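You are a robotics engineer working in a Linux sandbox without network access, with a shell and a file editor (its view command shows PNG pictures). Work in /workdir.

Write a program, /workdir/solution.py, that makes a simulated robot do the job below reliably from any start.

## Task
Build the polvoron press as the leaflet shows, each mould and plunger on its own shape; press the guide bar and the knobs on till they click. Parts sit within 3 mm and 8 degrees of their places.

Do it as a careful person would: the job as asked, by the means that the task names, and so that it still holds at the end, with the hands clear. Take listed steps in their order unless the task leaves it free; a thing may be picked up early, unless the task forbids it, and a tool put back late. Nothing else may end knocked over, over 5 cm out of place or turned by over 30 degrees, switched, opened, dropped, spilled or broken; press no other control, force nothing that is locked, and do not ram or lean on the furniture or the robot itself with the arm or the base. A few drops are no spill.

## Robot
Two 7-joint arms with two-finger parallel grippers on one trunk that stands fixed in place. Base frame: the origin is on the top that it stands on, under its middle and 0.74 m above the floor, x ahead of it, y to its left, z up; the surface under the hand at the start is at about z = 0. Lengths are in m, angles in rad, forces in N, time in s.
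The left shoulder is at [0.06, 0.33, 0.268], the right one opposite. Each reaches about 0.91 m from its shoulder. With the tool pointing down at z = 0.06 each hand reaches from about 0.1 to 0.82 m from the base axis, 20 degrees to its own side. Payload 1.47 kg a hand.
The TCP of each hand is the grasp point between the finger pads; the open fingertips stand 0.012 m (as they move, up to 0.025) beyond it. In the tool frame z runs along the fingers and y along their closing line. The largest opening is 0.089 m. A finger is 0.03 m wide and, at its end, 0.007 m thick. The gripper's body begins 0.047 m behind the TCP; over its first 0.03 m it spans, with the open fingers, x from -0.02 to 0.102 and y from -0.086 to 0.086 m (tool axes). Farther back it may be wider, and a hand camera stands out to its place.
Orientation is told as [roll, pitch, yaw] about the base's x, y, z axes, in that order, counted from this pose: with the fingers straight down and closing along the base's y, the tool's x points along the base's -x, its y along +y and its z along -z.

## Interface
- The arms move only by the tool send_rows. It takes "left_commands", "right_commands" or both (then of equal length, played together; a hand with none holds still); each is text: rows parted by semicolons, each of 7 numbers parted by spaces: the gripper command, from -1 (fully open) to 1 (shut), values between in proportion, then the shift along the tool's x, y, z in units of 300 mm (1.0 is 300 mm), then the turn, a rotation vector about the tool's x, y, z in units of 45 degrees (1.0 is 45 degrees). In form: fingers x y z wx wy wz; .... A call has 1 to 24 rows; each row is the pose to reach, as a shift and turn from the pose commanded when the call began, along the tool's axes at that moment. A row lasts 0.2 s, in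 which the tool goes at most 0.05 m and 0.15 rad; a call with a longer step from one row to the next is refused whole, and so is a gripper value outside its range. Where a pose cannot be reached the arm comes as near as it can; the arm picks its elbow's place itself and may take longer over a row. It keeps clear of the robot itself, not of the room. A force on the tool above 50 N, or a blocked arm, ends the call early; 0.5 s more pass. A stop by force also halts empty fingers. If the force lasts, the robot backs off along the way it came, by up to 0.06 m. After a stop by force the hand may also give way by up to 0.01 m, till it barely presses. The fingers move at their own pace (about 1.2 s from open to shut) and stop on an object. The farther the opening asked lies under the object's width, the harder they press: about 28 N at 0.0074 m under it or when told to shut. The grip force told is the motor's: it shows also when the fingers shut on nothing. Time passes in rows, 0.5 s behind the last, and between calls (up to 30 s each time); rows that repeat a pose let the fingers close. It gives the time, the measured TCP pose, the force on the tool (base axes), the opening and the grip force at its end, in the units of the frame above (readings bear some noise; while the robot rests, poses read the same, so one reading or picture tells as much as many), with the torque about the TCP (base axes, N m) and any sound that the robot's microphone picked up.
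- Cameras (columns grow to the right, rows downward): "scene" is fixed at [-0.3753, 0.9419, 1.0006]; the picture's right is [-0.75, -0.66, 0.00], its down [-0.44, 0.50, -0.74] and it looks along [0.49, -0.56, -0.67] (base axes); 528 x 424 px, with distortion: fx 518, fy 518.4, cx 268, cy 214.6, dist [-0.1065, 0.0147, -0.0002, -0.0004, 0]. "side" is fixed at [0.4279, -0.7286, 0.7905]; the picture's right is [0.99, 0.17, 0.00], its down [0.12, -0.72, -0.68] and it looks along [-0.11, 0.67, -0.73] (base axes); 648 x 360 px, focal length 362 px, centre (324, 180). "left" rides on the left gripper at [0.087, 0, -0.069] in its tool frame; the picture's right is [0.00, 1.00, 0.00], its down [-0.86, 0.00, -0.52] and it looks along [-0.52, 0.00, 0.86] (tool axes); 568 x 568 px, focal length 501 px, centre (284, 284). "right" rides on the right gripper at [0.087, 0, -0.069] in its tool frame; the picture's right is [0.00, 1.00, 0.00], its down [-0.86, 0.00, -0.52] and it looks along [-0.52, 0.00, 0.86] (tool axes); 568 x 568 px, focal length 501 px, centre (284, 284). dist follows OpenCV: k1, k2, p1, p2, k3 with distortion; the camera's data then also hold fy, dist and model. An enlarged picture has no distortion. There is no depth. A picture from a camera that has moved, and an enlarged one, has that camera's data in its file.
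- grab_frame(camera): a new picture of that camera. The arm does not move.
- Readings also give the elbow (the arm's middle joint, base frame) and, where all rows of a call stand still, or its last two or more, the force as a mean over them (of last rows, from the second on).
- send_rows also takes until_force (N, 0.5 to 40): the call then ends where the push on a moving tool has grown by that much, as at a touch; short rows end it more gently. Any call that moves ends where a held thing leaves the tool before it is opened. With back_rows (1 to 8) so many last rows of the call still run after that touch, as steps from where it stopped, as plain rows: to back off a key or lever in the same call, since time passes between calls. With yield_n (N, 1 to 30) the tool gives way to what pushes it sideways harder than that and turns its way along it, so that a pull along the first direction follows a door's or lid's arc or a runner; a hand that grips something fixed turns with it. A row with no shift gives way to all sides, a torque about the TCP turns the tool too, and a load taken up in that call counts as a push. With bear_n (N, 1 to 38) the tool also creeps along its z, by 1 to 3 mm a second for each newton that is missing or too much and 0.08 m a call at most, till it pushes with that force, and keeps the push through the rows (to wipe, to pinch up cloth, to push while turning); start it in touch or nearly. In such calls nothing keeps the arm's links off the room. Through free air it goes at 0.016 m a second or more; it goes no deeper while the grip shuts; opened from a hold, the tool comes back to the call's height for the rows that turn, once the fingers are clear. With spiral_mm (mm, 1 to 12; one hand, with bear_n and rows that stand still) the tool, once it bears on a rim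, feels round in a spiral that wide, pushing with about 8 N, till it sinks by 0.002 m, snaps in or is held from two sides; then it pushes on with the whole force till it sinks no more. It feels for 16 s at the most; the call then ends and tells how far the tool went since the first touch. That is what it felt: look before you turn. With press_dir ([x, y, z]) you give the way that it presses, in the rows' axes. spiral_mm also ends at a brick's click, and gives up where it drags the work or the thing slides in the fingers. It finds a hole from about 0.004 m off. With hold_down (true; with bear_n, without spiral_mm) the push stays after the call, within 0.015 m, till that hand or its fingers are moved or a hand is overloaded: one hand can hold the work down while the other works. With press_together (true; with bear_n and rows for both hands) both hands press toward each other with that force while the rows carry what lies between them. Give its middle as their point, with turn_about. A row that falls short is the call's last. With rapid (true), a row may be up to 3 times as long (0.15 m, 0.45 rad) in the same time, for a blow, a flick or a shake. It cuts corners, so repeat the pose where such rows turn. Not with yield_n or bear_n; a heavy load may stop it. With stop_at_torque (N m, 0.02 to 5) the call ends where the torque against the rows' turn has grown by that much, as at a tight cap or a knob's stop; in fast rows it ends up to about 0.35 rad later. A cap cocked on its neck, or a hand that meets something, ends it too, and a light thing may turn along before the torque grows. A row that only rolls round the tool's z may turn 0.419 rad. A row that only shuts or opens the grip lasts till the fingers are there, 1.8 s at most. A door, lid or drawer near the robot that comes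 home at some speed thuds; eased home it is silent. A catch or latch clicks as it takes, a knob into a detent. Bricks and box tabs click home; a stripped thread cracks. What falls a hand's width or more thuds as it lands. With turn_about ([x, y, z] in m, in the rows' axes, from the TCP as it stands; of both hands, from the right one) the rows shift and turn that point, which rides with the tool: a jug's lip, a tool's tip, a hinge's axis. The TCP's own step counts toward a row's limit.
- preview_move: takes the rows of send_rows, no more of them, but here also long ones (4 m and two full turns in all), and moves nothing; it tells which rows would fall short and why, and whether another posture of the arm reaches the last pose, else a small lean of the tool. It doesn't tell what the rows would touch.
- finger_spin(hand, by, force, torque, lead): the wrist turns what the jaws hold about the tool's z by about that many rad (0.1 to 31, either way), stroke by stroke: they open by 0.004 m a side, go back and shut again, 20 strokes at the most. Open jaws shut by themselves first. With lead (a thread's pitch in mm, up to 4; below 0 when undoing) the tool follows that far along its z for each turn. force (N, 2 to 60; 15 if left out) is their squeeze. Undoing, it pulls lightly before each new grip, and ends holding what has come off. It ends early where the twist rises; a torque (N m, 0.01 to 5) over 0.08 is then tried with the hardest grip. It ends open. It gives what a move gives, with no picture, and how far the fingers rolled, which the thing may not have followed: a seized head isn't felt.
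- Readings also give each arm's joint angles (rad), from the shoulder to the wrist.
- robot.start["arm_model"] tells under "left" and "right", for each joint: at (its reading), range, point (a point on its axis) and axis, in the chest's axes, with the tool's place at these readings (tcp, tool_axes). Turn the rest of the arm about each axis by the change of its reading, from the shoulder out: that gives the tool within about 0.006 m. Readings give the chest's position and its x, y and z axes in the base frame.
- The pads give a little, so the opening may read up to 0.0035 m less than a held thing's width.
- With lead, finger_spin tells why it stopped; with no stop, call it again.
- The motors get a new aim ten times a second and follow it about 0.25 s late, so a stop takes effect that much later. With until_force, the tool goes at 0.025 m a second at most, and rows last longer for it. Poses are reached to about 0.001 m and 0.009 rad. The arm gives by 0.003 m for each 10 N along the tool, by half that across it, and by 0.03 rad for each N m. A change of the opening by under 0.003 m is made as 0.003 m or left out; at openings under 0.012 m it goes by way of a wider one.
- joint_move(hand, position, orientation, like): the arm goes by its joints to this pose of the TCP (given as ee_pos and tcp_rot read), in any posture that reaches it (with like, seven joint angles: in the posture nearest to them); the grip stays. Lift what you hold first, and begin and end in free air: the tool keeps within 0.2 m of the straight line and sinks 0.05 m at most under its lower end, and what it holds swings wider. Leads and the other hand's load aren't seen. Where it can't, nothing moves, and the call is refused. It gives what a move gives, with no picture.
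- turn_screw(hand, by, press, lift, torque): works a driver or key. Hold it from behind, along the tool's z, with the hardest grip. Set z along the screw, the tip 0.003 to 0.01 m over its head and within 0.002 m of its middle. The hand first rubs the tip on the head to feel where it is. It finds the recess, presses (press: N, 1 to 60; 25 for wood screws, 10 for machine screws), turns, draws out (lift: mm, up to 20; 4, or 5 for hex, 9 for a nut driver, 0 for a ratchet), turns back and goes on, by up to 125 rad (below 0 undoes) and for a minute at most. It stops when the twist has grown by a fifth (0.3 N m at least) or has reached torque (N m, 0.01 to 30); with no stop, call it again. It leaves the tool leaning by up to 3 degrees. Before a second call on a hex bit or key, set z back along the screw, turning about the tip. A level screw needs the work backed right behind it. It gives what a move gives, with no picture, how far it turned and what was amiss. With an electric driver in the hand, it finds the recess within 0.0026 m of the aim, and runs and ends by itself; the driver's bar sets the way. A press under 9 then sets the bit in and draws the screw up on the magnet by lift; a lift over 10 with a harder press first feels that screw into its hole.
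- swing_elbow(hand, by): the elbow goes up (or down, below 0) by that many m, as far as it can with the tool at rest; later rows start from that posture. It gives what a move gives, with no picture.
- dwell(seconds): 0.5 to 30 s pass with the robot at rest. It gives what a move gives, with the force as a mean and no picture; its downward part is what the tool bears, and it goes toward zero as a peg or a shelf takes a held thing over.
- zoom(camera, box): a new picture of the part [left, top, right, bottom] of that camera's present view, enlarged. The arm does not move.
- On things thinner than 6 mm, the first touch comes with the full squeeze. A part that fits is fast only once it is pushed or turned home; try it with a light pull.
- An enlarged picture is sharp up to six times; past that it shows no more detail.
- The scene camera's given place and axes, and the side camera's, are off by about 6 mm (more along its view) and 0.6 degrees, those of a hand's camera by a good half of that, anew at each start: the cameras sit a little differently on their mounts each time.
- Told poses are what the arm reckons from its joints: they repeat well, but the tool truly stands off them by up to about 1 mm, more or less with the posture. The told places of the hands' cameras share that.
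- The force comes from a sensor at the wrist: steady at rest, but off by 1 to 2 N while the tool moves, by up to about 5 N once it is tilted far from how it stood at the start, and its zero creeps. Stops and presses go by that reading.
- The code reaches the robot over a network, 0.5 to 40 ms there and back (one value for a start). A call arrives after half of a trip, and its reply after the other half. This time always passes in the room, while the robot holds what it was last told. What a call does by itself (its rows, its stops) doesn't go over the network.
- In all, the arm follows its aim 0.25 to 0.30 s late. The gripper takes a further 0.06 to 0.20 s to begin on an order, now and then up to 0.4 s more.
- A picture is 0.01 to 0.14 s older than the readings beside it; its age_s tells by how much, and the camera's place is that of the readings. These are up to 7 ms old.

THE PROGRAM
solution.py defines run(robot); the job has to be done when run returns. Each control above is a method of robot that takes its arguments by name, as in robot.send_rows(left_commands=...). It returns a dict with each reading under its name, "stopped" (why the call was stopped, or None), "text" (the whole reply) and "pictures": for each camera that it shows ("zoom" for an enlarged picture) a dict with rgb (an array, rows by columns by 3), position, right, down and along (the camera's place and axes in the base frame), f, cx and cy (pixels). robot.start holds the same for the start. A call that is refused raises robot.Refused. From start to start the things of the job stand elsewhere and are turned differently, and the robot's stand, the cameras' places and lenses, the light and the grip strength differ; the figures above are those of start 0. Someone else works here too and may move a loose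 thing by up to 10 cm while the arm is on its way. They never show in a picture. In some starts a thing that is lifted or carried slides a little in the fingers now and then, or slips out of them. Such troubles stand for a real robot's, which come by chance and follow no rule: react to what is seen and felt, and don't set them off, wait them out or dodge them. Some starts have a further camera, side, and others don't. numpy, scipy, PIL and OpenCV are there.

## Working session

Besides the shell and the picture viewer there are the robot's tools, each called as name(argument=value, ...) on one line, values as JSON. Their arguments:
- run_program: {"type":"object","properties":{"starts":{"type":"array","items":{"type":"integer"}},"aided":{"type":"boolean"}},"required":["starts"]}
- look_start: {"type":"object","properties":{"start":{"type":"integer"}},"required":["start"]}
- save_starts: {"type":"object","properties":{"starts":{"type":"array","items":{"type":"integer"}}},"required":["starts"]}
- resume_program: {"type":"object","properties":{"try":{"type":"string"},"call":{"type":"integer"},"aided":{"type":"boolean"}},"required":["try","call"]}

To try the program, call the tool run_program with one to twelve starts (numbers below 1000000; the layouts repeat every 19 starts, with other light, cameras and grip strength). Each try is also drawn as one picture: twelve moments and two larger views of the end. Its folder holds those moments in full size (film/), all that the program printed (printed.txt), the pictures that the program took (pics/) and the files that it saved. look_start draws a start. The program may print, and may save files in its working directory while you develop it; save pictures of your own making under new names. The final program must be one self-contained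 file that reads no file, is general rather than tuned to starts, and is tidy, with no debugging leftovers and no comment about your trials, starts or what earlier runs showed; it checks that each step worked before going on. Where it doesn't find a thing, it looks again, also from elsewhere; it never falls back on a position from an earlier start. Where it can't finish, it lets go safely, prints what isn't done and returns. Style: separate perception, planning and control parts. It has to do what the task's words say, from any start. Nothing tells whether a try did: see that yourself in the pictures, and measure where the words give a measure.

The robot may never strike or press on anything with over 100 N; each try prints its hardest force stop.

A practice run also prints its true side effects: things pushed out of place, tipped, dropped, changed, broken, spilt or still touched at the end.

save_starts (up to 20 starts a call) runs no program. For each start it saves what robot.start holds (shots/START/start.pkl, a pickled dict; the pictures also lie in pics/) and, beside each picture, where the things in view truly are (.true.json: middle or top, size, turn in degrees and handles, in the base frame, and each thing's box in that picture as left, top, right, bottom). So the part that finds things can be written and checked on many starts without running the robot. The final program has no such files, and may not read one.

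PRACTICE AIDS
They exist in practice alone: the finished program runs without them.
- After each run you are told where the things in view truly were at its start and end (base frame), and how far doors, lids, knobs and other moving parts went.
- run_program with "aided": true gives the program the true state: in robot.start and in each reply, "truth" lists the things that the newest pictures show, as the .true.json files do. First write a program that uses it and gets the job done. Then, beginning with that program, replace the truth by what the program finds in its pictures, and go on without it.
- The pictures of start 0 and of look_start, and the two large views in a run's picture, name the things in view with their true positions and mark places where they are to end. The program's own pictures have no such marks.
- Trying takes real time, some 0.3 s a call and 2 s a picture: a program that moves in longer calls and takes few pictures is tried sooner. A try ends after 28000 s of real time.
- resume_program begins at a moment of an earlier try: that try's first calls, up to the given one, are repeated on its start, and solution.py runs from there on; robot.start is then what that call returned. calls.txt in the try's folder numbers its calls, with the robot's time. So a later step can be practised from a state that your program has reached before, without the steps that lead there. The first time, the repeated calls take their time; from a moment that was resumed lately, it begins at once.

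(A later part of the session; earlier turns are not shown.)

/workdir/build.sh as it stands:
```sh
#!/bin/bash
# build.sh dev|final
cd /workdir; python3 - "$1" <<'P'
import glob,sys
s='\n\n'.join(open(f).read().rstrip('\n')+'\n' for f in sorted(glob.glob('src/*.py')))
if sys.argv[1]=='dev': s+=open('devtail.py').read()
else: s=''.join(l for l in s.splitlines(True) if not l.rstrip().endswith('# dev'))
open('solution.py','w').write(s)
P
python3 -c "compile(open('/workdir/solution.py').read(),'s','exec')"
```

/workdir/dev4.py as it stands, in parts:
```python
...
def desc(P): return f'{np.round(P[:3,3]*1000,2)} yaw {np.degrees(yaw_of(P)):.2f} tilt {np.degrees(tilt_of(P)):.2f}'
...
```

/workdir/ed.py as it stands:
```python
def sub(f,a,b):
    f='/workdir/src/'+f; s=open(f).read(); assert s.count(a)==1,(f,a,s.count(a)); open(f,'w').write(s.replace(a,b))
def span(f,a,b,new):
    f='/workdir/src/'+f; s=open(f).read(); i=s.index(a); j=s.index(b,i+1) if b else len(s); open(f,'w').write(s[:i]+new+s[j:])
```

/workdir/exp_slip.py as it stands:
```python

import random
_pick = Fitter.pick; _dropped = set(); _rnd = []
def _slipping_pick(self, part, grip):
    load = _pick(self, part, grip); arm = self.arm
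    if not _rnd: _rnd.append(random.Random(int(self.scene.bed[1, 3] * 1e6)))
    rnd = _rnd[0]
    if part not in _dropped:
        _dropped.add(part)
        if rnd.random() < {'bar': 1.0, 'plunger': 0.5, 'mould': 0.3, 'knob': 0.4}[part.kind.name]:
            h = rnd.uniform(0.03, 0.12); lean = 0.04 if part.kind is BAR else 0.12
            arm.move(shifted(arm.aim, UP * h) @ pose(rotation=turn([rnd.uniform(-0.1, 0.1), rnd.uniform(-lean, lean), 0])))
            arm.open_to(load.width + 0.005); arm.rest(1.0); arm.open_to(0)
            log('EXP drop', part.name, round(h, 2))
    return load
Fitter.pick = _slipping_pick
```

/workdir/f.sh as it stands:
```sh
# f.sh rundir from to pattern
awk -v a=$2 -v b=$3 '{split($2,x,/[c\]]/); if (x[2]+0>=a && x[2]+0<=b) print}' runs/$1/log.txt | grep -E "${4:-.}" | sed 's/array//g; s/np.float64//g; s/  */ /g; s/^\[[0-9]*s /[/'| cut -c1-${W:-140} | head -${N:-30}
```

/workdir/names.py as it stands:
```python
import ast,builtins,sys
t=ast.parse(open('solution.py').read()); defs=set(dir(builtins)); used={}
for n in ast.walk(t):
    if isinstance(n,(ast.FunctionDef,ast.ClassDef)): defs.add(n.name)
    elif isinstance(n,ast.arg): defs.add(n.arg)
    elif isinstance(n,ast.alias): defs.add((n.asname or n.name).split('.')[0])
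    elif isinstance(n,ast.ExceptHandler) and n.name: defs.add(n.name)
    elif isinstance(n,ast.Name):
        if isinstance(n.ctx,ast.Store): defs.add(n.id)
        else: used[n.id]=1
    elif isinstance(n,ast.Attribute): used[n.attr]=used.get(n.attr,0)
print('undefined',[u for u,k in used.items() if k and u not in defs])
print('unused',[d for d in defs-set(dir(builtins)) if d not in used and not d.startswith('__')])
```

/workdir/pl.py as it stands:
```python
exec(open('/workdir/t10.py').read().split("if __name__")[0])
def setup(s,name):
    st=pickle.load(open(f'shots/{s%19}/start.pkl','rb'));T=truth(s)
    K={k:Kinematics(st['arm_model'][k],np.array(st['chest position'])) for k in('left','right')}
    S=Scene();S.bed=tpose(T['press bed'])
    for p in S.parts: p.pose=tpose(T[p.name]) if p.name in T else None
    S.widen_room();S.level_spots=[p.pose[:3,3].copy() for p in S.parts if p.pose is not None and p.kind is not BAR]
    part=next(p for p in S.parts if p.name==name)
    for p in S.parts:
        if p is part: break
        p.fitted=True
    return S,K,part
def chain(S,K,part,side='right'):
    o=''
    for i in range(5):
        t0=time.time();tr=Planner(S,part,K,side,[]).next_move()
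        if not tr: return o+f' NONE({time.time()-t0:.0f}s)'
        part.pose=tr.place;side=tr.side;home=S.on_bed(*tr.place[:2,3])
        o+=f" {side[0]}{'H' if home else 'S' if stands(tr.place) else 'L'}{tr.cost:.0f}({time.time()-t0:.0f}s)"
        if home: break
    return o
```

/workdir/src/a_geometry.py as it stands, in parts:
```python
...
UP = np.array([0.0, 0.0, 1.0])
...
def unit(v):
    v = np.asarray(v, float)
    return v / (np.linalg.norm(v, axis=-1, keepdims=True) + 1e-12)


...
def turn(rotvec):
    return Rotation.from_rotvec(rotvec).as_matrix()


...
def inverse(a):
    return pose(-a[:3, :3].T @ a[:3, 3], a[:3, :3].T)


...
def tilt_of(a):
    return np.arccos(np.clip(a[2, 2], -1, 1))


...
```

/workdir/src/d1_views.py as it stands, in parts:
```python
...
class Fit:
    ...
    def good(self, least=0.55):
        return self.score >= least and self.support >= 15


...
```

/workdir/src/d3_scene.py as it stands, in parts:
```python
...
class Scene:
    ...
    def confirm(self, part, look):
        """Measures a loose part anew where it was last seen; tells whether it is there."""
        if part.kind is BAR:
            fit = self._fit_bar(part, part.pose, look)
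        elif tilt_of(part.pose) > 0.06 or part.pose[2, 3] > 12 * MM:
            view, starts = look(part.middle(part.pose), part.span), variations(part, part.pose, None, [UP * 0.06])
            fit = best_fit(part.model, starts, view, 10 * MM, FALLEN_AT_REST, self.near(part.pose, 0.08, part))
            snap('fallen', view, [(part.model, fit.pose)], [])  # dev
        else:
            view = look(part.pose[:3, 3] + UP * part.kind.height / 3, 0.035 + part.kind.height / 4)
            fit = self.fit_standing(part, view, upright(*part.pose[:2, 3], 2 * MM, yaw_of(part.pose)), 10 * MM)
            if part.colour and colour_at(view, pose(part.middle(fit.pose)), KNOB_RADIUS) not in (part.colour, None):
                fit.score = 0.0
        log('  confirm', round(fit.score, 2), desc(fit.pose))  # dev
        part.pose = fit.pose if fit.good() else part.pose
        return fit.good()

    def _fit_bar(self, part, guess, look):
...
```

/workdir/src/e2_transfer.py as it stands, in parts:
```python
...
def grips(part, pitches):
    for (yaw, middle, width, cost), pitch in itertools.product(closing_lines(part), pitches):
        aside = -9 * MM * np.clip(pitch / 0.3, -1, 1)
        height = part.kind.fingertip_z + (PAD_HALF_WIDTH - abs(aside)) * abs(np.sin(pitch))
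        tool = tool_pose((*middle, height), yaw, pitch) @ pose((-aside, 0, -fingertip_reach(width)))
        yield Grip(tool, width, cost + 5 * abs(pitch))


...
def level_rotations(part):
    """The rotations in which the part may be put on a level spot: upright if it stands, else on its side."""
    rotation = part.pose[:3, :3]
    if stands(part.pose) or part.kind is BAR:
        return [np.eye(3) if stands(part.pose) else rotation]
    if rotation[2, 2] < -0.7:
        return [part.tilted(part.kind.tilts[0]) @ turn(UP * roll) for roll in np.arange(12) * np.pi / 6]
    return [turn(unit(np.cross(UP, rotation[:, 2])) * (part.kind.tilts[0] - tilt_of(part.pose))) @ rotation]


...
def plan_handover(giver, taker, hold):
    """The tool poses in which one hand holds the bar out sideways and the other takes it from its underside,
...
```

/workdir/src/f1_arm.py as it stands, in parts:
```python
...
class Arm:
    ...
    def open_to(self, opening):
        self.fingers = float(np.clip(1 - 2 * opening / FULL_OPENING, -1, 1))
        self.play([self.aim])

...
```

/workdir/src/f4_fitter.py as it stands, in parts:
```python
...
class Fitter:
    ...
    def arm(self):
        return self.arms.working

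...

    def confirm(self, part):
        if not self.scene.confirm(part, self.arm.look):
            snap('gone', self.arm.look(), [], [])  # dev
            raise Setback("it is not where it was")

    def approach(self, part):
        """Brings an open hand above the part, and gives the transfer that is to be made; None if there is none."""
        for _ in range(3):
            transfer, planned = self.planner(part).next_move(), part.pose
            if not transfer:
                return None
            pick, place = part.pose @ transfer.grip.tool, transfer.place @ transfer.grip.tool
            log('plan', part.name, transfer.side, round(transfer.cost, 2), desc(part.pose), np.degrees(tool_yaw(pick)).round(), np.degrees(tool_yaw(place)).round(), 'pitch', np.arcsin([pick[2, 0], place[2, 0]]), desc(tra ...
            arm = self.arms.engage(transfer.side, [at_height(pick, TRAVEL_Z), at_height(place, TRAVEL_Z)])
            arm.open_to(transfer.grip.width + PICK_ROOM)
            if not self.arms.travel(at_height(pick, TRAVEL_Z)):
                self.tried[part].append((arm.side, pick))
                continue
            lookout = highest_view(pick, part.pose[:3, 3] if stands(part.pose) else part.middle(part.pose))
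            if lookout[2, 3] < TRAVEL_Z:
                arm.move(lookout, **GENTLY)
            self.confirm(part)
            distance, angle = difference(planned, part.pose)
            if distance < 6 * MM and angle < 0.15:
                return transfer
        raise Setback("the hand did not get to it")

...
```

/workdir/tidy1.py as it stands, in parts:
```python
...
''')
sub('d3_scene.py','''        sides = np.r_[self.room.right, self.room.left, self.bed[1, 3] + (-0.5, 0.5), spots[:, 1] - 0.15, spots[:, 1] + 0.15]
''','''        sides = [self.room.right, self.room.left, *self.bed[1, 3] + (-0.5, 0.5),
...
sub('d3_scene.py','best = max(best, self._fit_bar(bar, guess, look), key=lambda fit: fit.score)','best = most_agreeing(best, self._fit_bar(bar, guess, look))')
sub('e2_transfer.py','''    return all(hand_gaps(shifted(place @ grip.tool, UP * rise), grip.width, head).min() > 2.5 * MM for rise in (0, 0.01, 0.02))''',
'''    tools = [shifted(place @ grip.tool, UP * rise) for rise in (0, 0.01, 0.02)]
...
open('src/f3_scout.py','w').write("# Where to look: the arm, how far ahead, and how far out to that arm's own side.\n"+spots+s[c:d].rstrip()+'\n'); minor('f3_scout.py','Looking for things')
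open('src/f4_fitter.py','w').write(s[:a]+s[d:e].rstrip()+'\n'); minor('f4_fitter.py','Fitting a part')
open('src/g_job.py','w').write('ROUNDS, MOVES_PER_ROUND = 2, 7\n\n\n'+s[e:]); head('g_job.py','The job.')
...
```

resume_program(try="025_start123", call=371, aided=true)

```text
start 123: the program ran to its end; ended at 1649 s after 578 calls; force stops 0; side effects: none; picture: runs/027_start123/film.png
truly, at the start (base frame, m): press bed middle [0.351, -0.125, 0.055], turned -5.0 degrees; round mould middle [0.32, 0.205, 0.016], turned 174.0 degrees; round plunger middle [0.455, -0.248, 0.039], turned -132.0 degrees; square mould middle [0.24, 0.107, 0.016], turned -42.0 degrees; square plunger middle [0.488, -0.351, 0.043], turned -38.0 degrees; oval mould middle [0.245, 0.193, 0.016], turned -32.0 degrees; oval plunger middle [0.281, -0.365, 0.043], turned 56.0 degrees; triangular mould middle [0.444, 0.032, 0.012], turned 169.0 degrees; triangular plunger middle [0.469, -0.438, 0.043], turned -132.0 degrees; six-sided mould middle [0.36, 0.134, 0.016], turned -52.0 degrees; six-sided plunger middle [0.39, -0.334, 0.043], turned 39.0 degrees; red knob middle [0.411, 0.288, 0.014], turned -90.0 degrees; blue knob middle [0.117, 0.232, 0.01], turned 137.0 degrees; yellow knob middle [0.467, 0.288, 0.014], turned -90.0 degrees; green knob middle [0.299, 0.288, 0.014], turned -90.0 degrees; purple knob middle [0.355, 0.288, 0.014], turned -90.0 degrees
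truly, at the end (base frame, m): press bed middle [0.351, -0.125, 0.055], turned -5.0 degrees; round mould middle [0.248, -0.115, 0.032], turned 140.0 degrees; round plunger middle [0.337, -0.265, 0.039], turned 73.0 degrees; square mould middle [0.3, -0.12, 0.032], turned -96.0 degrees; square plunger middle [0.488, -0.351, 0.043], turned -38.0 degrees; oval mould middle [0.352, -0.125, 0.032], turned -6.0 degrees; oval plunger middle [0.352, -0.126, 0.064], turned 174.0 degrees; triangular mould middle [0.404, -0.126, 0.032], turned -5.0 degrees; triangular plunger middle [0.469, -0.438, 0.043], turned -132.0 degrees; six-sided mould middle [0.455, -0.135, 0.032], turned -66.0 degrees; six-sided plunger middle [0.456, -0.135, 0.064], turned 54.0 degrees; red knob middle [0.411, 0.288, 0.014], turned -90.0 degrees; blue knob middle [0.117, 0.232, 0.01], turned 137.0 degrees; yellow knob middle [0.467, 0.288, 0.014], turned -90.0 degrees; green knob middle [0.299, 0.288, 0.014], turned -90.0 degrees; purple knob middle [0.355, 0.288, 0.014], turned -90.0 degrees
The round plunger: it is not where it was.
round plunger False
```

```bash
cd /workdir; W=150 N=34 ./f.sh 027_start123 0 999 "plan |feel|drag|MOVED|SETB|settle|fitted|set down"; W=230 N=8 ./f.sh 026_start120 186 203 "stop|held|\* "
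```

```text
[c118] settle 0.0 0.0 0.0 3 (584.8 -319.2 53.1 y173.5 t87.5)
[c126] settle 0.0 0.0 0.0 3 (600.9 -320.9 28.0 y176.0 t92.0)
[c173] settle 0.57 0.43 0.47 3 (276.9 -555.6 28.0 y100.7 t105.7)
[c173] drag round plunger right (276.9 -555.6 28.0 y100.7 t105.7) (276.9 -517.9 52.7 y0.0 t180.0) [ 20. -34.64 0. ]
[c177] SETBACK round plunger it is not where it was
[c211] settle 0.0 0.0 0.0 3 (598.4 -320.7 33.6 y175.3 t92.0)
[c258] settle 0.0 0.0 0.0 3 (281.8 -554.8 16.0 y95.2 t93.6)
[c333] settle 0.0 0.0 0.0 3 (493.3 -75.4 19.9 y-93.2 t58.7)
[c353] settle 0.87 0.85 0.66 3 (472.1 -221.0 16.8 y21.3 t99.6)
[c353] drag round plunger right (472.1 -221.0 16.8 y21.3 t99.6) (502.7 -202.3 43.3 y-90.0 t168.5) [ -0. -40. 0.]
[c360] dragged (503.3 -243.0 33.7 y-92.0 t168.6) [ 0.4 -0.1 0.5]
[c381] settle 0.88 0.83 0.66 3 (468.0 -236.9 16.1 y23.9 t99.7)
[c381] plan round plunger right 3.98 (468.0 -236.9 16.1 y23.9 t99.7) 42.0 156.0 pitch [-0.15 -0.2 ] (375.9 -250.7 16.0 y138.0 t96.8)
[c400] set down (377.0 -251.4 15.3 y138.0 t96.9) [ 0.7 -0.1 -0.5]
[c423] settle 0.84 0.74 0.64 3 (376.0 -249.6 18.0 y140.3 t99.6)
[c423] plan round plunger right 0.89 (376.0 -249.6 18.0 y140.3 t99.6) 156.0 150.0 pitch [-0.4 -0.45] (374.2 -254.1 16.1 y134.5 t96.8)
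[c443] set down (373.5 -255.7 15.1 y134.8 t97.0) [ 0.6 0.2 -0.6]
[c466] settle 0.84 0.75 0.62 3 (371.9 -253.0 16.3 y141.3 t99.4)
[c466] plan round plunger right 5.75 (371.9 -253.0 16.3 y141.3 t99.4) -30.0 84.0 pitch [0.15 0.19] (344.6 -196.2 16.2 y-104.6 t96.8)
[c486] set down (344.1 -197.0 15.6 y-104.2 t96.7) [ 0.4 -0.4 -1.1]
[c509] settle 0.85 0.78 0.61 3 (344.0 -197.0 16.7 y-100.0 t99.3)
[c509] plan round plunger right 3.74 (344.0 -197.0 16.7 y-100.0 t99.3) 85.0 79.0 pitch [0.15 0.19] (345.1 -226.6 16.2 y-105.9 t96.8)
[c528] set down (344.1 -227.8 23.9 y-106.3 t96.8) [ 0.6 -0.4 -0.9]
[c551] settle 0.85 0.81 0.68 3 (345.2 -226.6 15.0 y-105.3 t88.9)
[c551] plan round plunger right 4.96 (345.2 -226.6 15.0 y-105.3 t88.9) -101.0 -152.0 pitch [ 1. -0.55] (337.5 -264.6 -0.2 y-155.9 t0.0)
[c571] set down (336.9 -265.2 -0.6 y-155.9 t0.0) [ 0.4 0. -0.2]
[c201] held 1.0 79 (-1.0 -0.3 -0.1 y-0.2 t0.4)
[c203] * send_rows {'right hand out of reach, approached as far as the arm can': 'row 14 (row 14: the arm would meet the other arm; short by 0.016 m and 0.105 rad)'}
```

```bash
cd /workdir; python3 - <<'P'
exec(open('ed.py').read())
sub('e2_transfer.py',"""    return [turn(unit(np.cross(UP, rotation[:, 2])) * (part.kind.tilts[0] - tilt_of(part.pose))) @ rotation]
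""","""    excess = tilt_of(part.pose) - part.kind.tilts[0]
    return [turn(unit(np.cross(rotation[:, 2], UP)) * (excess - np.clip(excess, -0.05, 0.05))) @ rotation]
""")
sub('f4_fitter.py',"""    def confirm(self, part):
        if not self.scene.confirm(part, self.arm.look):""","""    def confirm(self, part, least=0.55):
        if not self.scene.confirm(part, self.arm.look).good(least):""")
sub('f4_fitter.py',"""            self.confirm(part)
            arm.open_to(0)
            if (arm""","""            self.confirm(part, 0.75)
            arm.open_to(0)
            if (arm""")
sub('d3_scene.py','''where it was last seen; tells whether it is there."""''','''where it was last seen, and gives the fit."""''')
sub('d3_scene.py',"        part.pose = fit.pose if fit.good() else part.pose\n        return fit.good()\n","        part.pose = fit.pose if fit.good() else part.pose\n        return fit\n")
P
grep -n "scene.confirm" src/*.py | cut -c1-80; grep -h -B3 "handover" runs/*/log.txt | grep -E "handover|meet" | sed 's/  */ /g' | cut -c1-170 | awk '{$1="";print}'; grep -h "would meet" runs/02[2-5]*/log.txt | sed 's/.*row [0-9]*: //; s/;.*//' | sort | uniq -c
```

```text
src/f4_fitter.py:78:        if not self.scene.confirm(part, self.arm.look).good(
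 c105] handover True True 0.026 [2. 0.8 2.4] (370.0 -21.1 379.7 y-135.2 t90.3) (333.4 8.6 416.6 y-45.0 t90.0)
 c121] handover True True 0.026 [-0.5 -0.9 1.3] (332.0 20.9 417.8 y-46.1 t90.3) (368.9 -8.6 381.1 y45.0 t90.0)
 c493] handover True True 0.026 [-2.1 0.6 0.1] (370.1 -20.5 379.3 y-135.5 t90.4) (333.6 8.6 416.4 y-45.0 t90.0)
 c571] handover True True 0.026 [-1.8 1.1 2.8] (369.7 -20.5 380.6 y44.5 t91.4) (332.8 8.6 417.2 y135.0 t90.0)
 c628] handover True True 0.0259 [-1.8 -1. 1. ] (369.4 -20.6 380.3 y44.3 t90.6) (332.8 8.6 417.2 y135.0 t90.0)
 c1126] handover True True 0.0259 [ 1.8 -1.5 -2.3] (369.8 -20.9 380.3 y-135.0 t90.7) (332.9 8.6 417.1 y-45.0 t90.0)
 c203] * send_rows {'right hand out of reach, approached as far as the arm can': 'row 14 (row 14: the arm would meet the other arm; short by 0.016 m and 0.105 rad)'
 c203] handover False False 0.0467 [ 2.2 -7.3 -1.5] (370.4 20.7 379.1 y-44.9 t90.2) (333.9 -8.6 416.1 y-135.0 t90.0)
 c253] handover True True 0.026 [2.4 0.3 2.4] (369.6 24.9 380.8 y135.1 t90.1) (332.7 -8.6 417.3 y-135.0 t90.0)
     13 the arm would meet the robot's body
```

```bash
cd /workdir; grep -n "^def yaw_of" -A5 src/a_geometry.py; cat > t46.py <<'P'
exec(open('/workdir/dev4.py').read())
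def log(*a): pass
def snap(*a): pass
exec(open('/workdir/pl.py').read())
S,K,part=setup(120,'guide bar')
for g,t in (('left','right'),('right','left')):
  for grip in grips(part,(0,)):
    giving,taking,h=plan_handover(K[g],K[t],inverse(grip.tool)); d=unit((taking-giving)[:3,3]*[1,0,1])
    print(g,round(grip.tool[0,3]*1000),desc(giving),desc(taking),'cams toward other: %.0f %.0f'%(giving[:3,0]@d,-taking[:3,0]@d))
P
python3 t46.py | sed 's/  */ /g; s/tilt 90.00//g'
```

```text
82:def yaw_of(a):
83-    return np.arctan2(a[1, 0] - a[0, 1], a[0, 0] + a[1, 1])
84-
85-
86-def tilt_of(a):
87-    return np.arccos(np.clip(a[2, 2], -1, 1))
left 0 [370. 20.58 380. ] yaw -45.00  [333.23 -8.58 416.77] yaw -135.00  cams toward other: -1 -1
left -26 [351.62 20.58 398.38] yaw 135.00  [388.38 -8.58 361.62] yaw -135.00  cams toward other: -1 1
left 26 [351.62 20.58 398.38] yaw -45.00  [388.38 -8.58 361.62] yaw -135.00  cams toward other: 1 1
left 0 [370. 20.58 380. ] yaw -45.00  [333.23 -8.58 416.77] yaw -135.00  cams toward other: -1 -1
left -26 [351.62 20.58 398.38] yaw -45.00  [388.38 -8.58 361.62] yaw -135.00  cams toward other: 1 1
left 26 [351.62 20.58 398.38] yaw 135.00  [388.38 -8.58 361.62] yaw -135.00  cams toward other: -1 1
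right 0 [370. -20.58 380. ] yaw -135.00  [333.23 8.58 416.77] yaw -45.00  cams toward other: 1 1
right -26 [351.62 -20.58 398.38] yaw -135.00  [388.38 8.58 361.62] yaw -45.00  cams toward other: -1 -1
right 26 [351.62 -20.58 398.38] yaw 45.00  [388.38 8.58 361.62] yaw -45.00  cams toward other: 1 -1
right 0 [370. -20.58 380. ] yaw -135.00  [333.23 8.58 416.77] yaw -45.00  cams toward other: 1 1
right -26 [351.62 -20.58 398.38] yaw 45.00  [388.38 8.58 361.62] yaw -45.00  cams toward other: 1 -1
right 26 [351.62 -20.58 398.38] yaw -135.00  [388.38 8.58 361.62] yaw -45.00  cams toward other: -1 -1
```

```bash
cd /workdir; ./build.sh final; python3 names.py; awk 'length>120' solution.py; wc -l solution.py; ./build.sh dev; cat exp_slip.py >> solution.py; python3 -c "
exec(open('/workdir/solution.py').read().replace(\"open('log.txt', 'w')\",'None')); print('ok')"
```

```text
undefined []
unused ['run', '_']
2409 solution.py
ok
```

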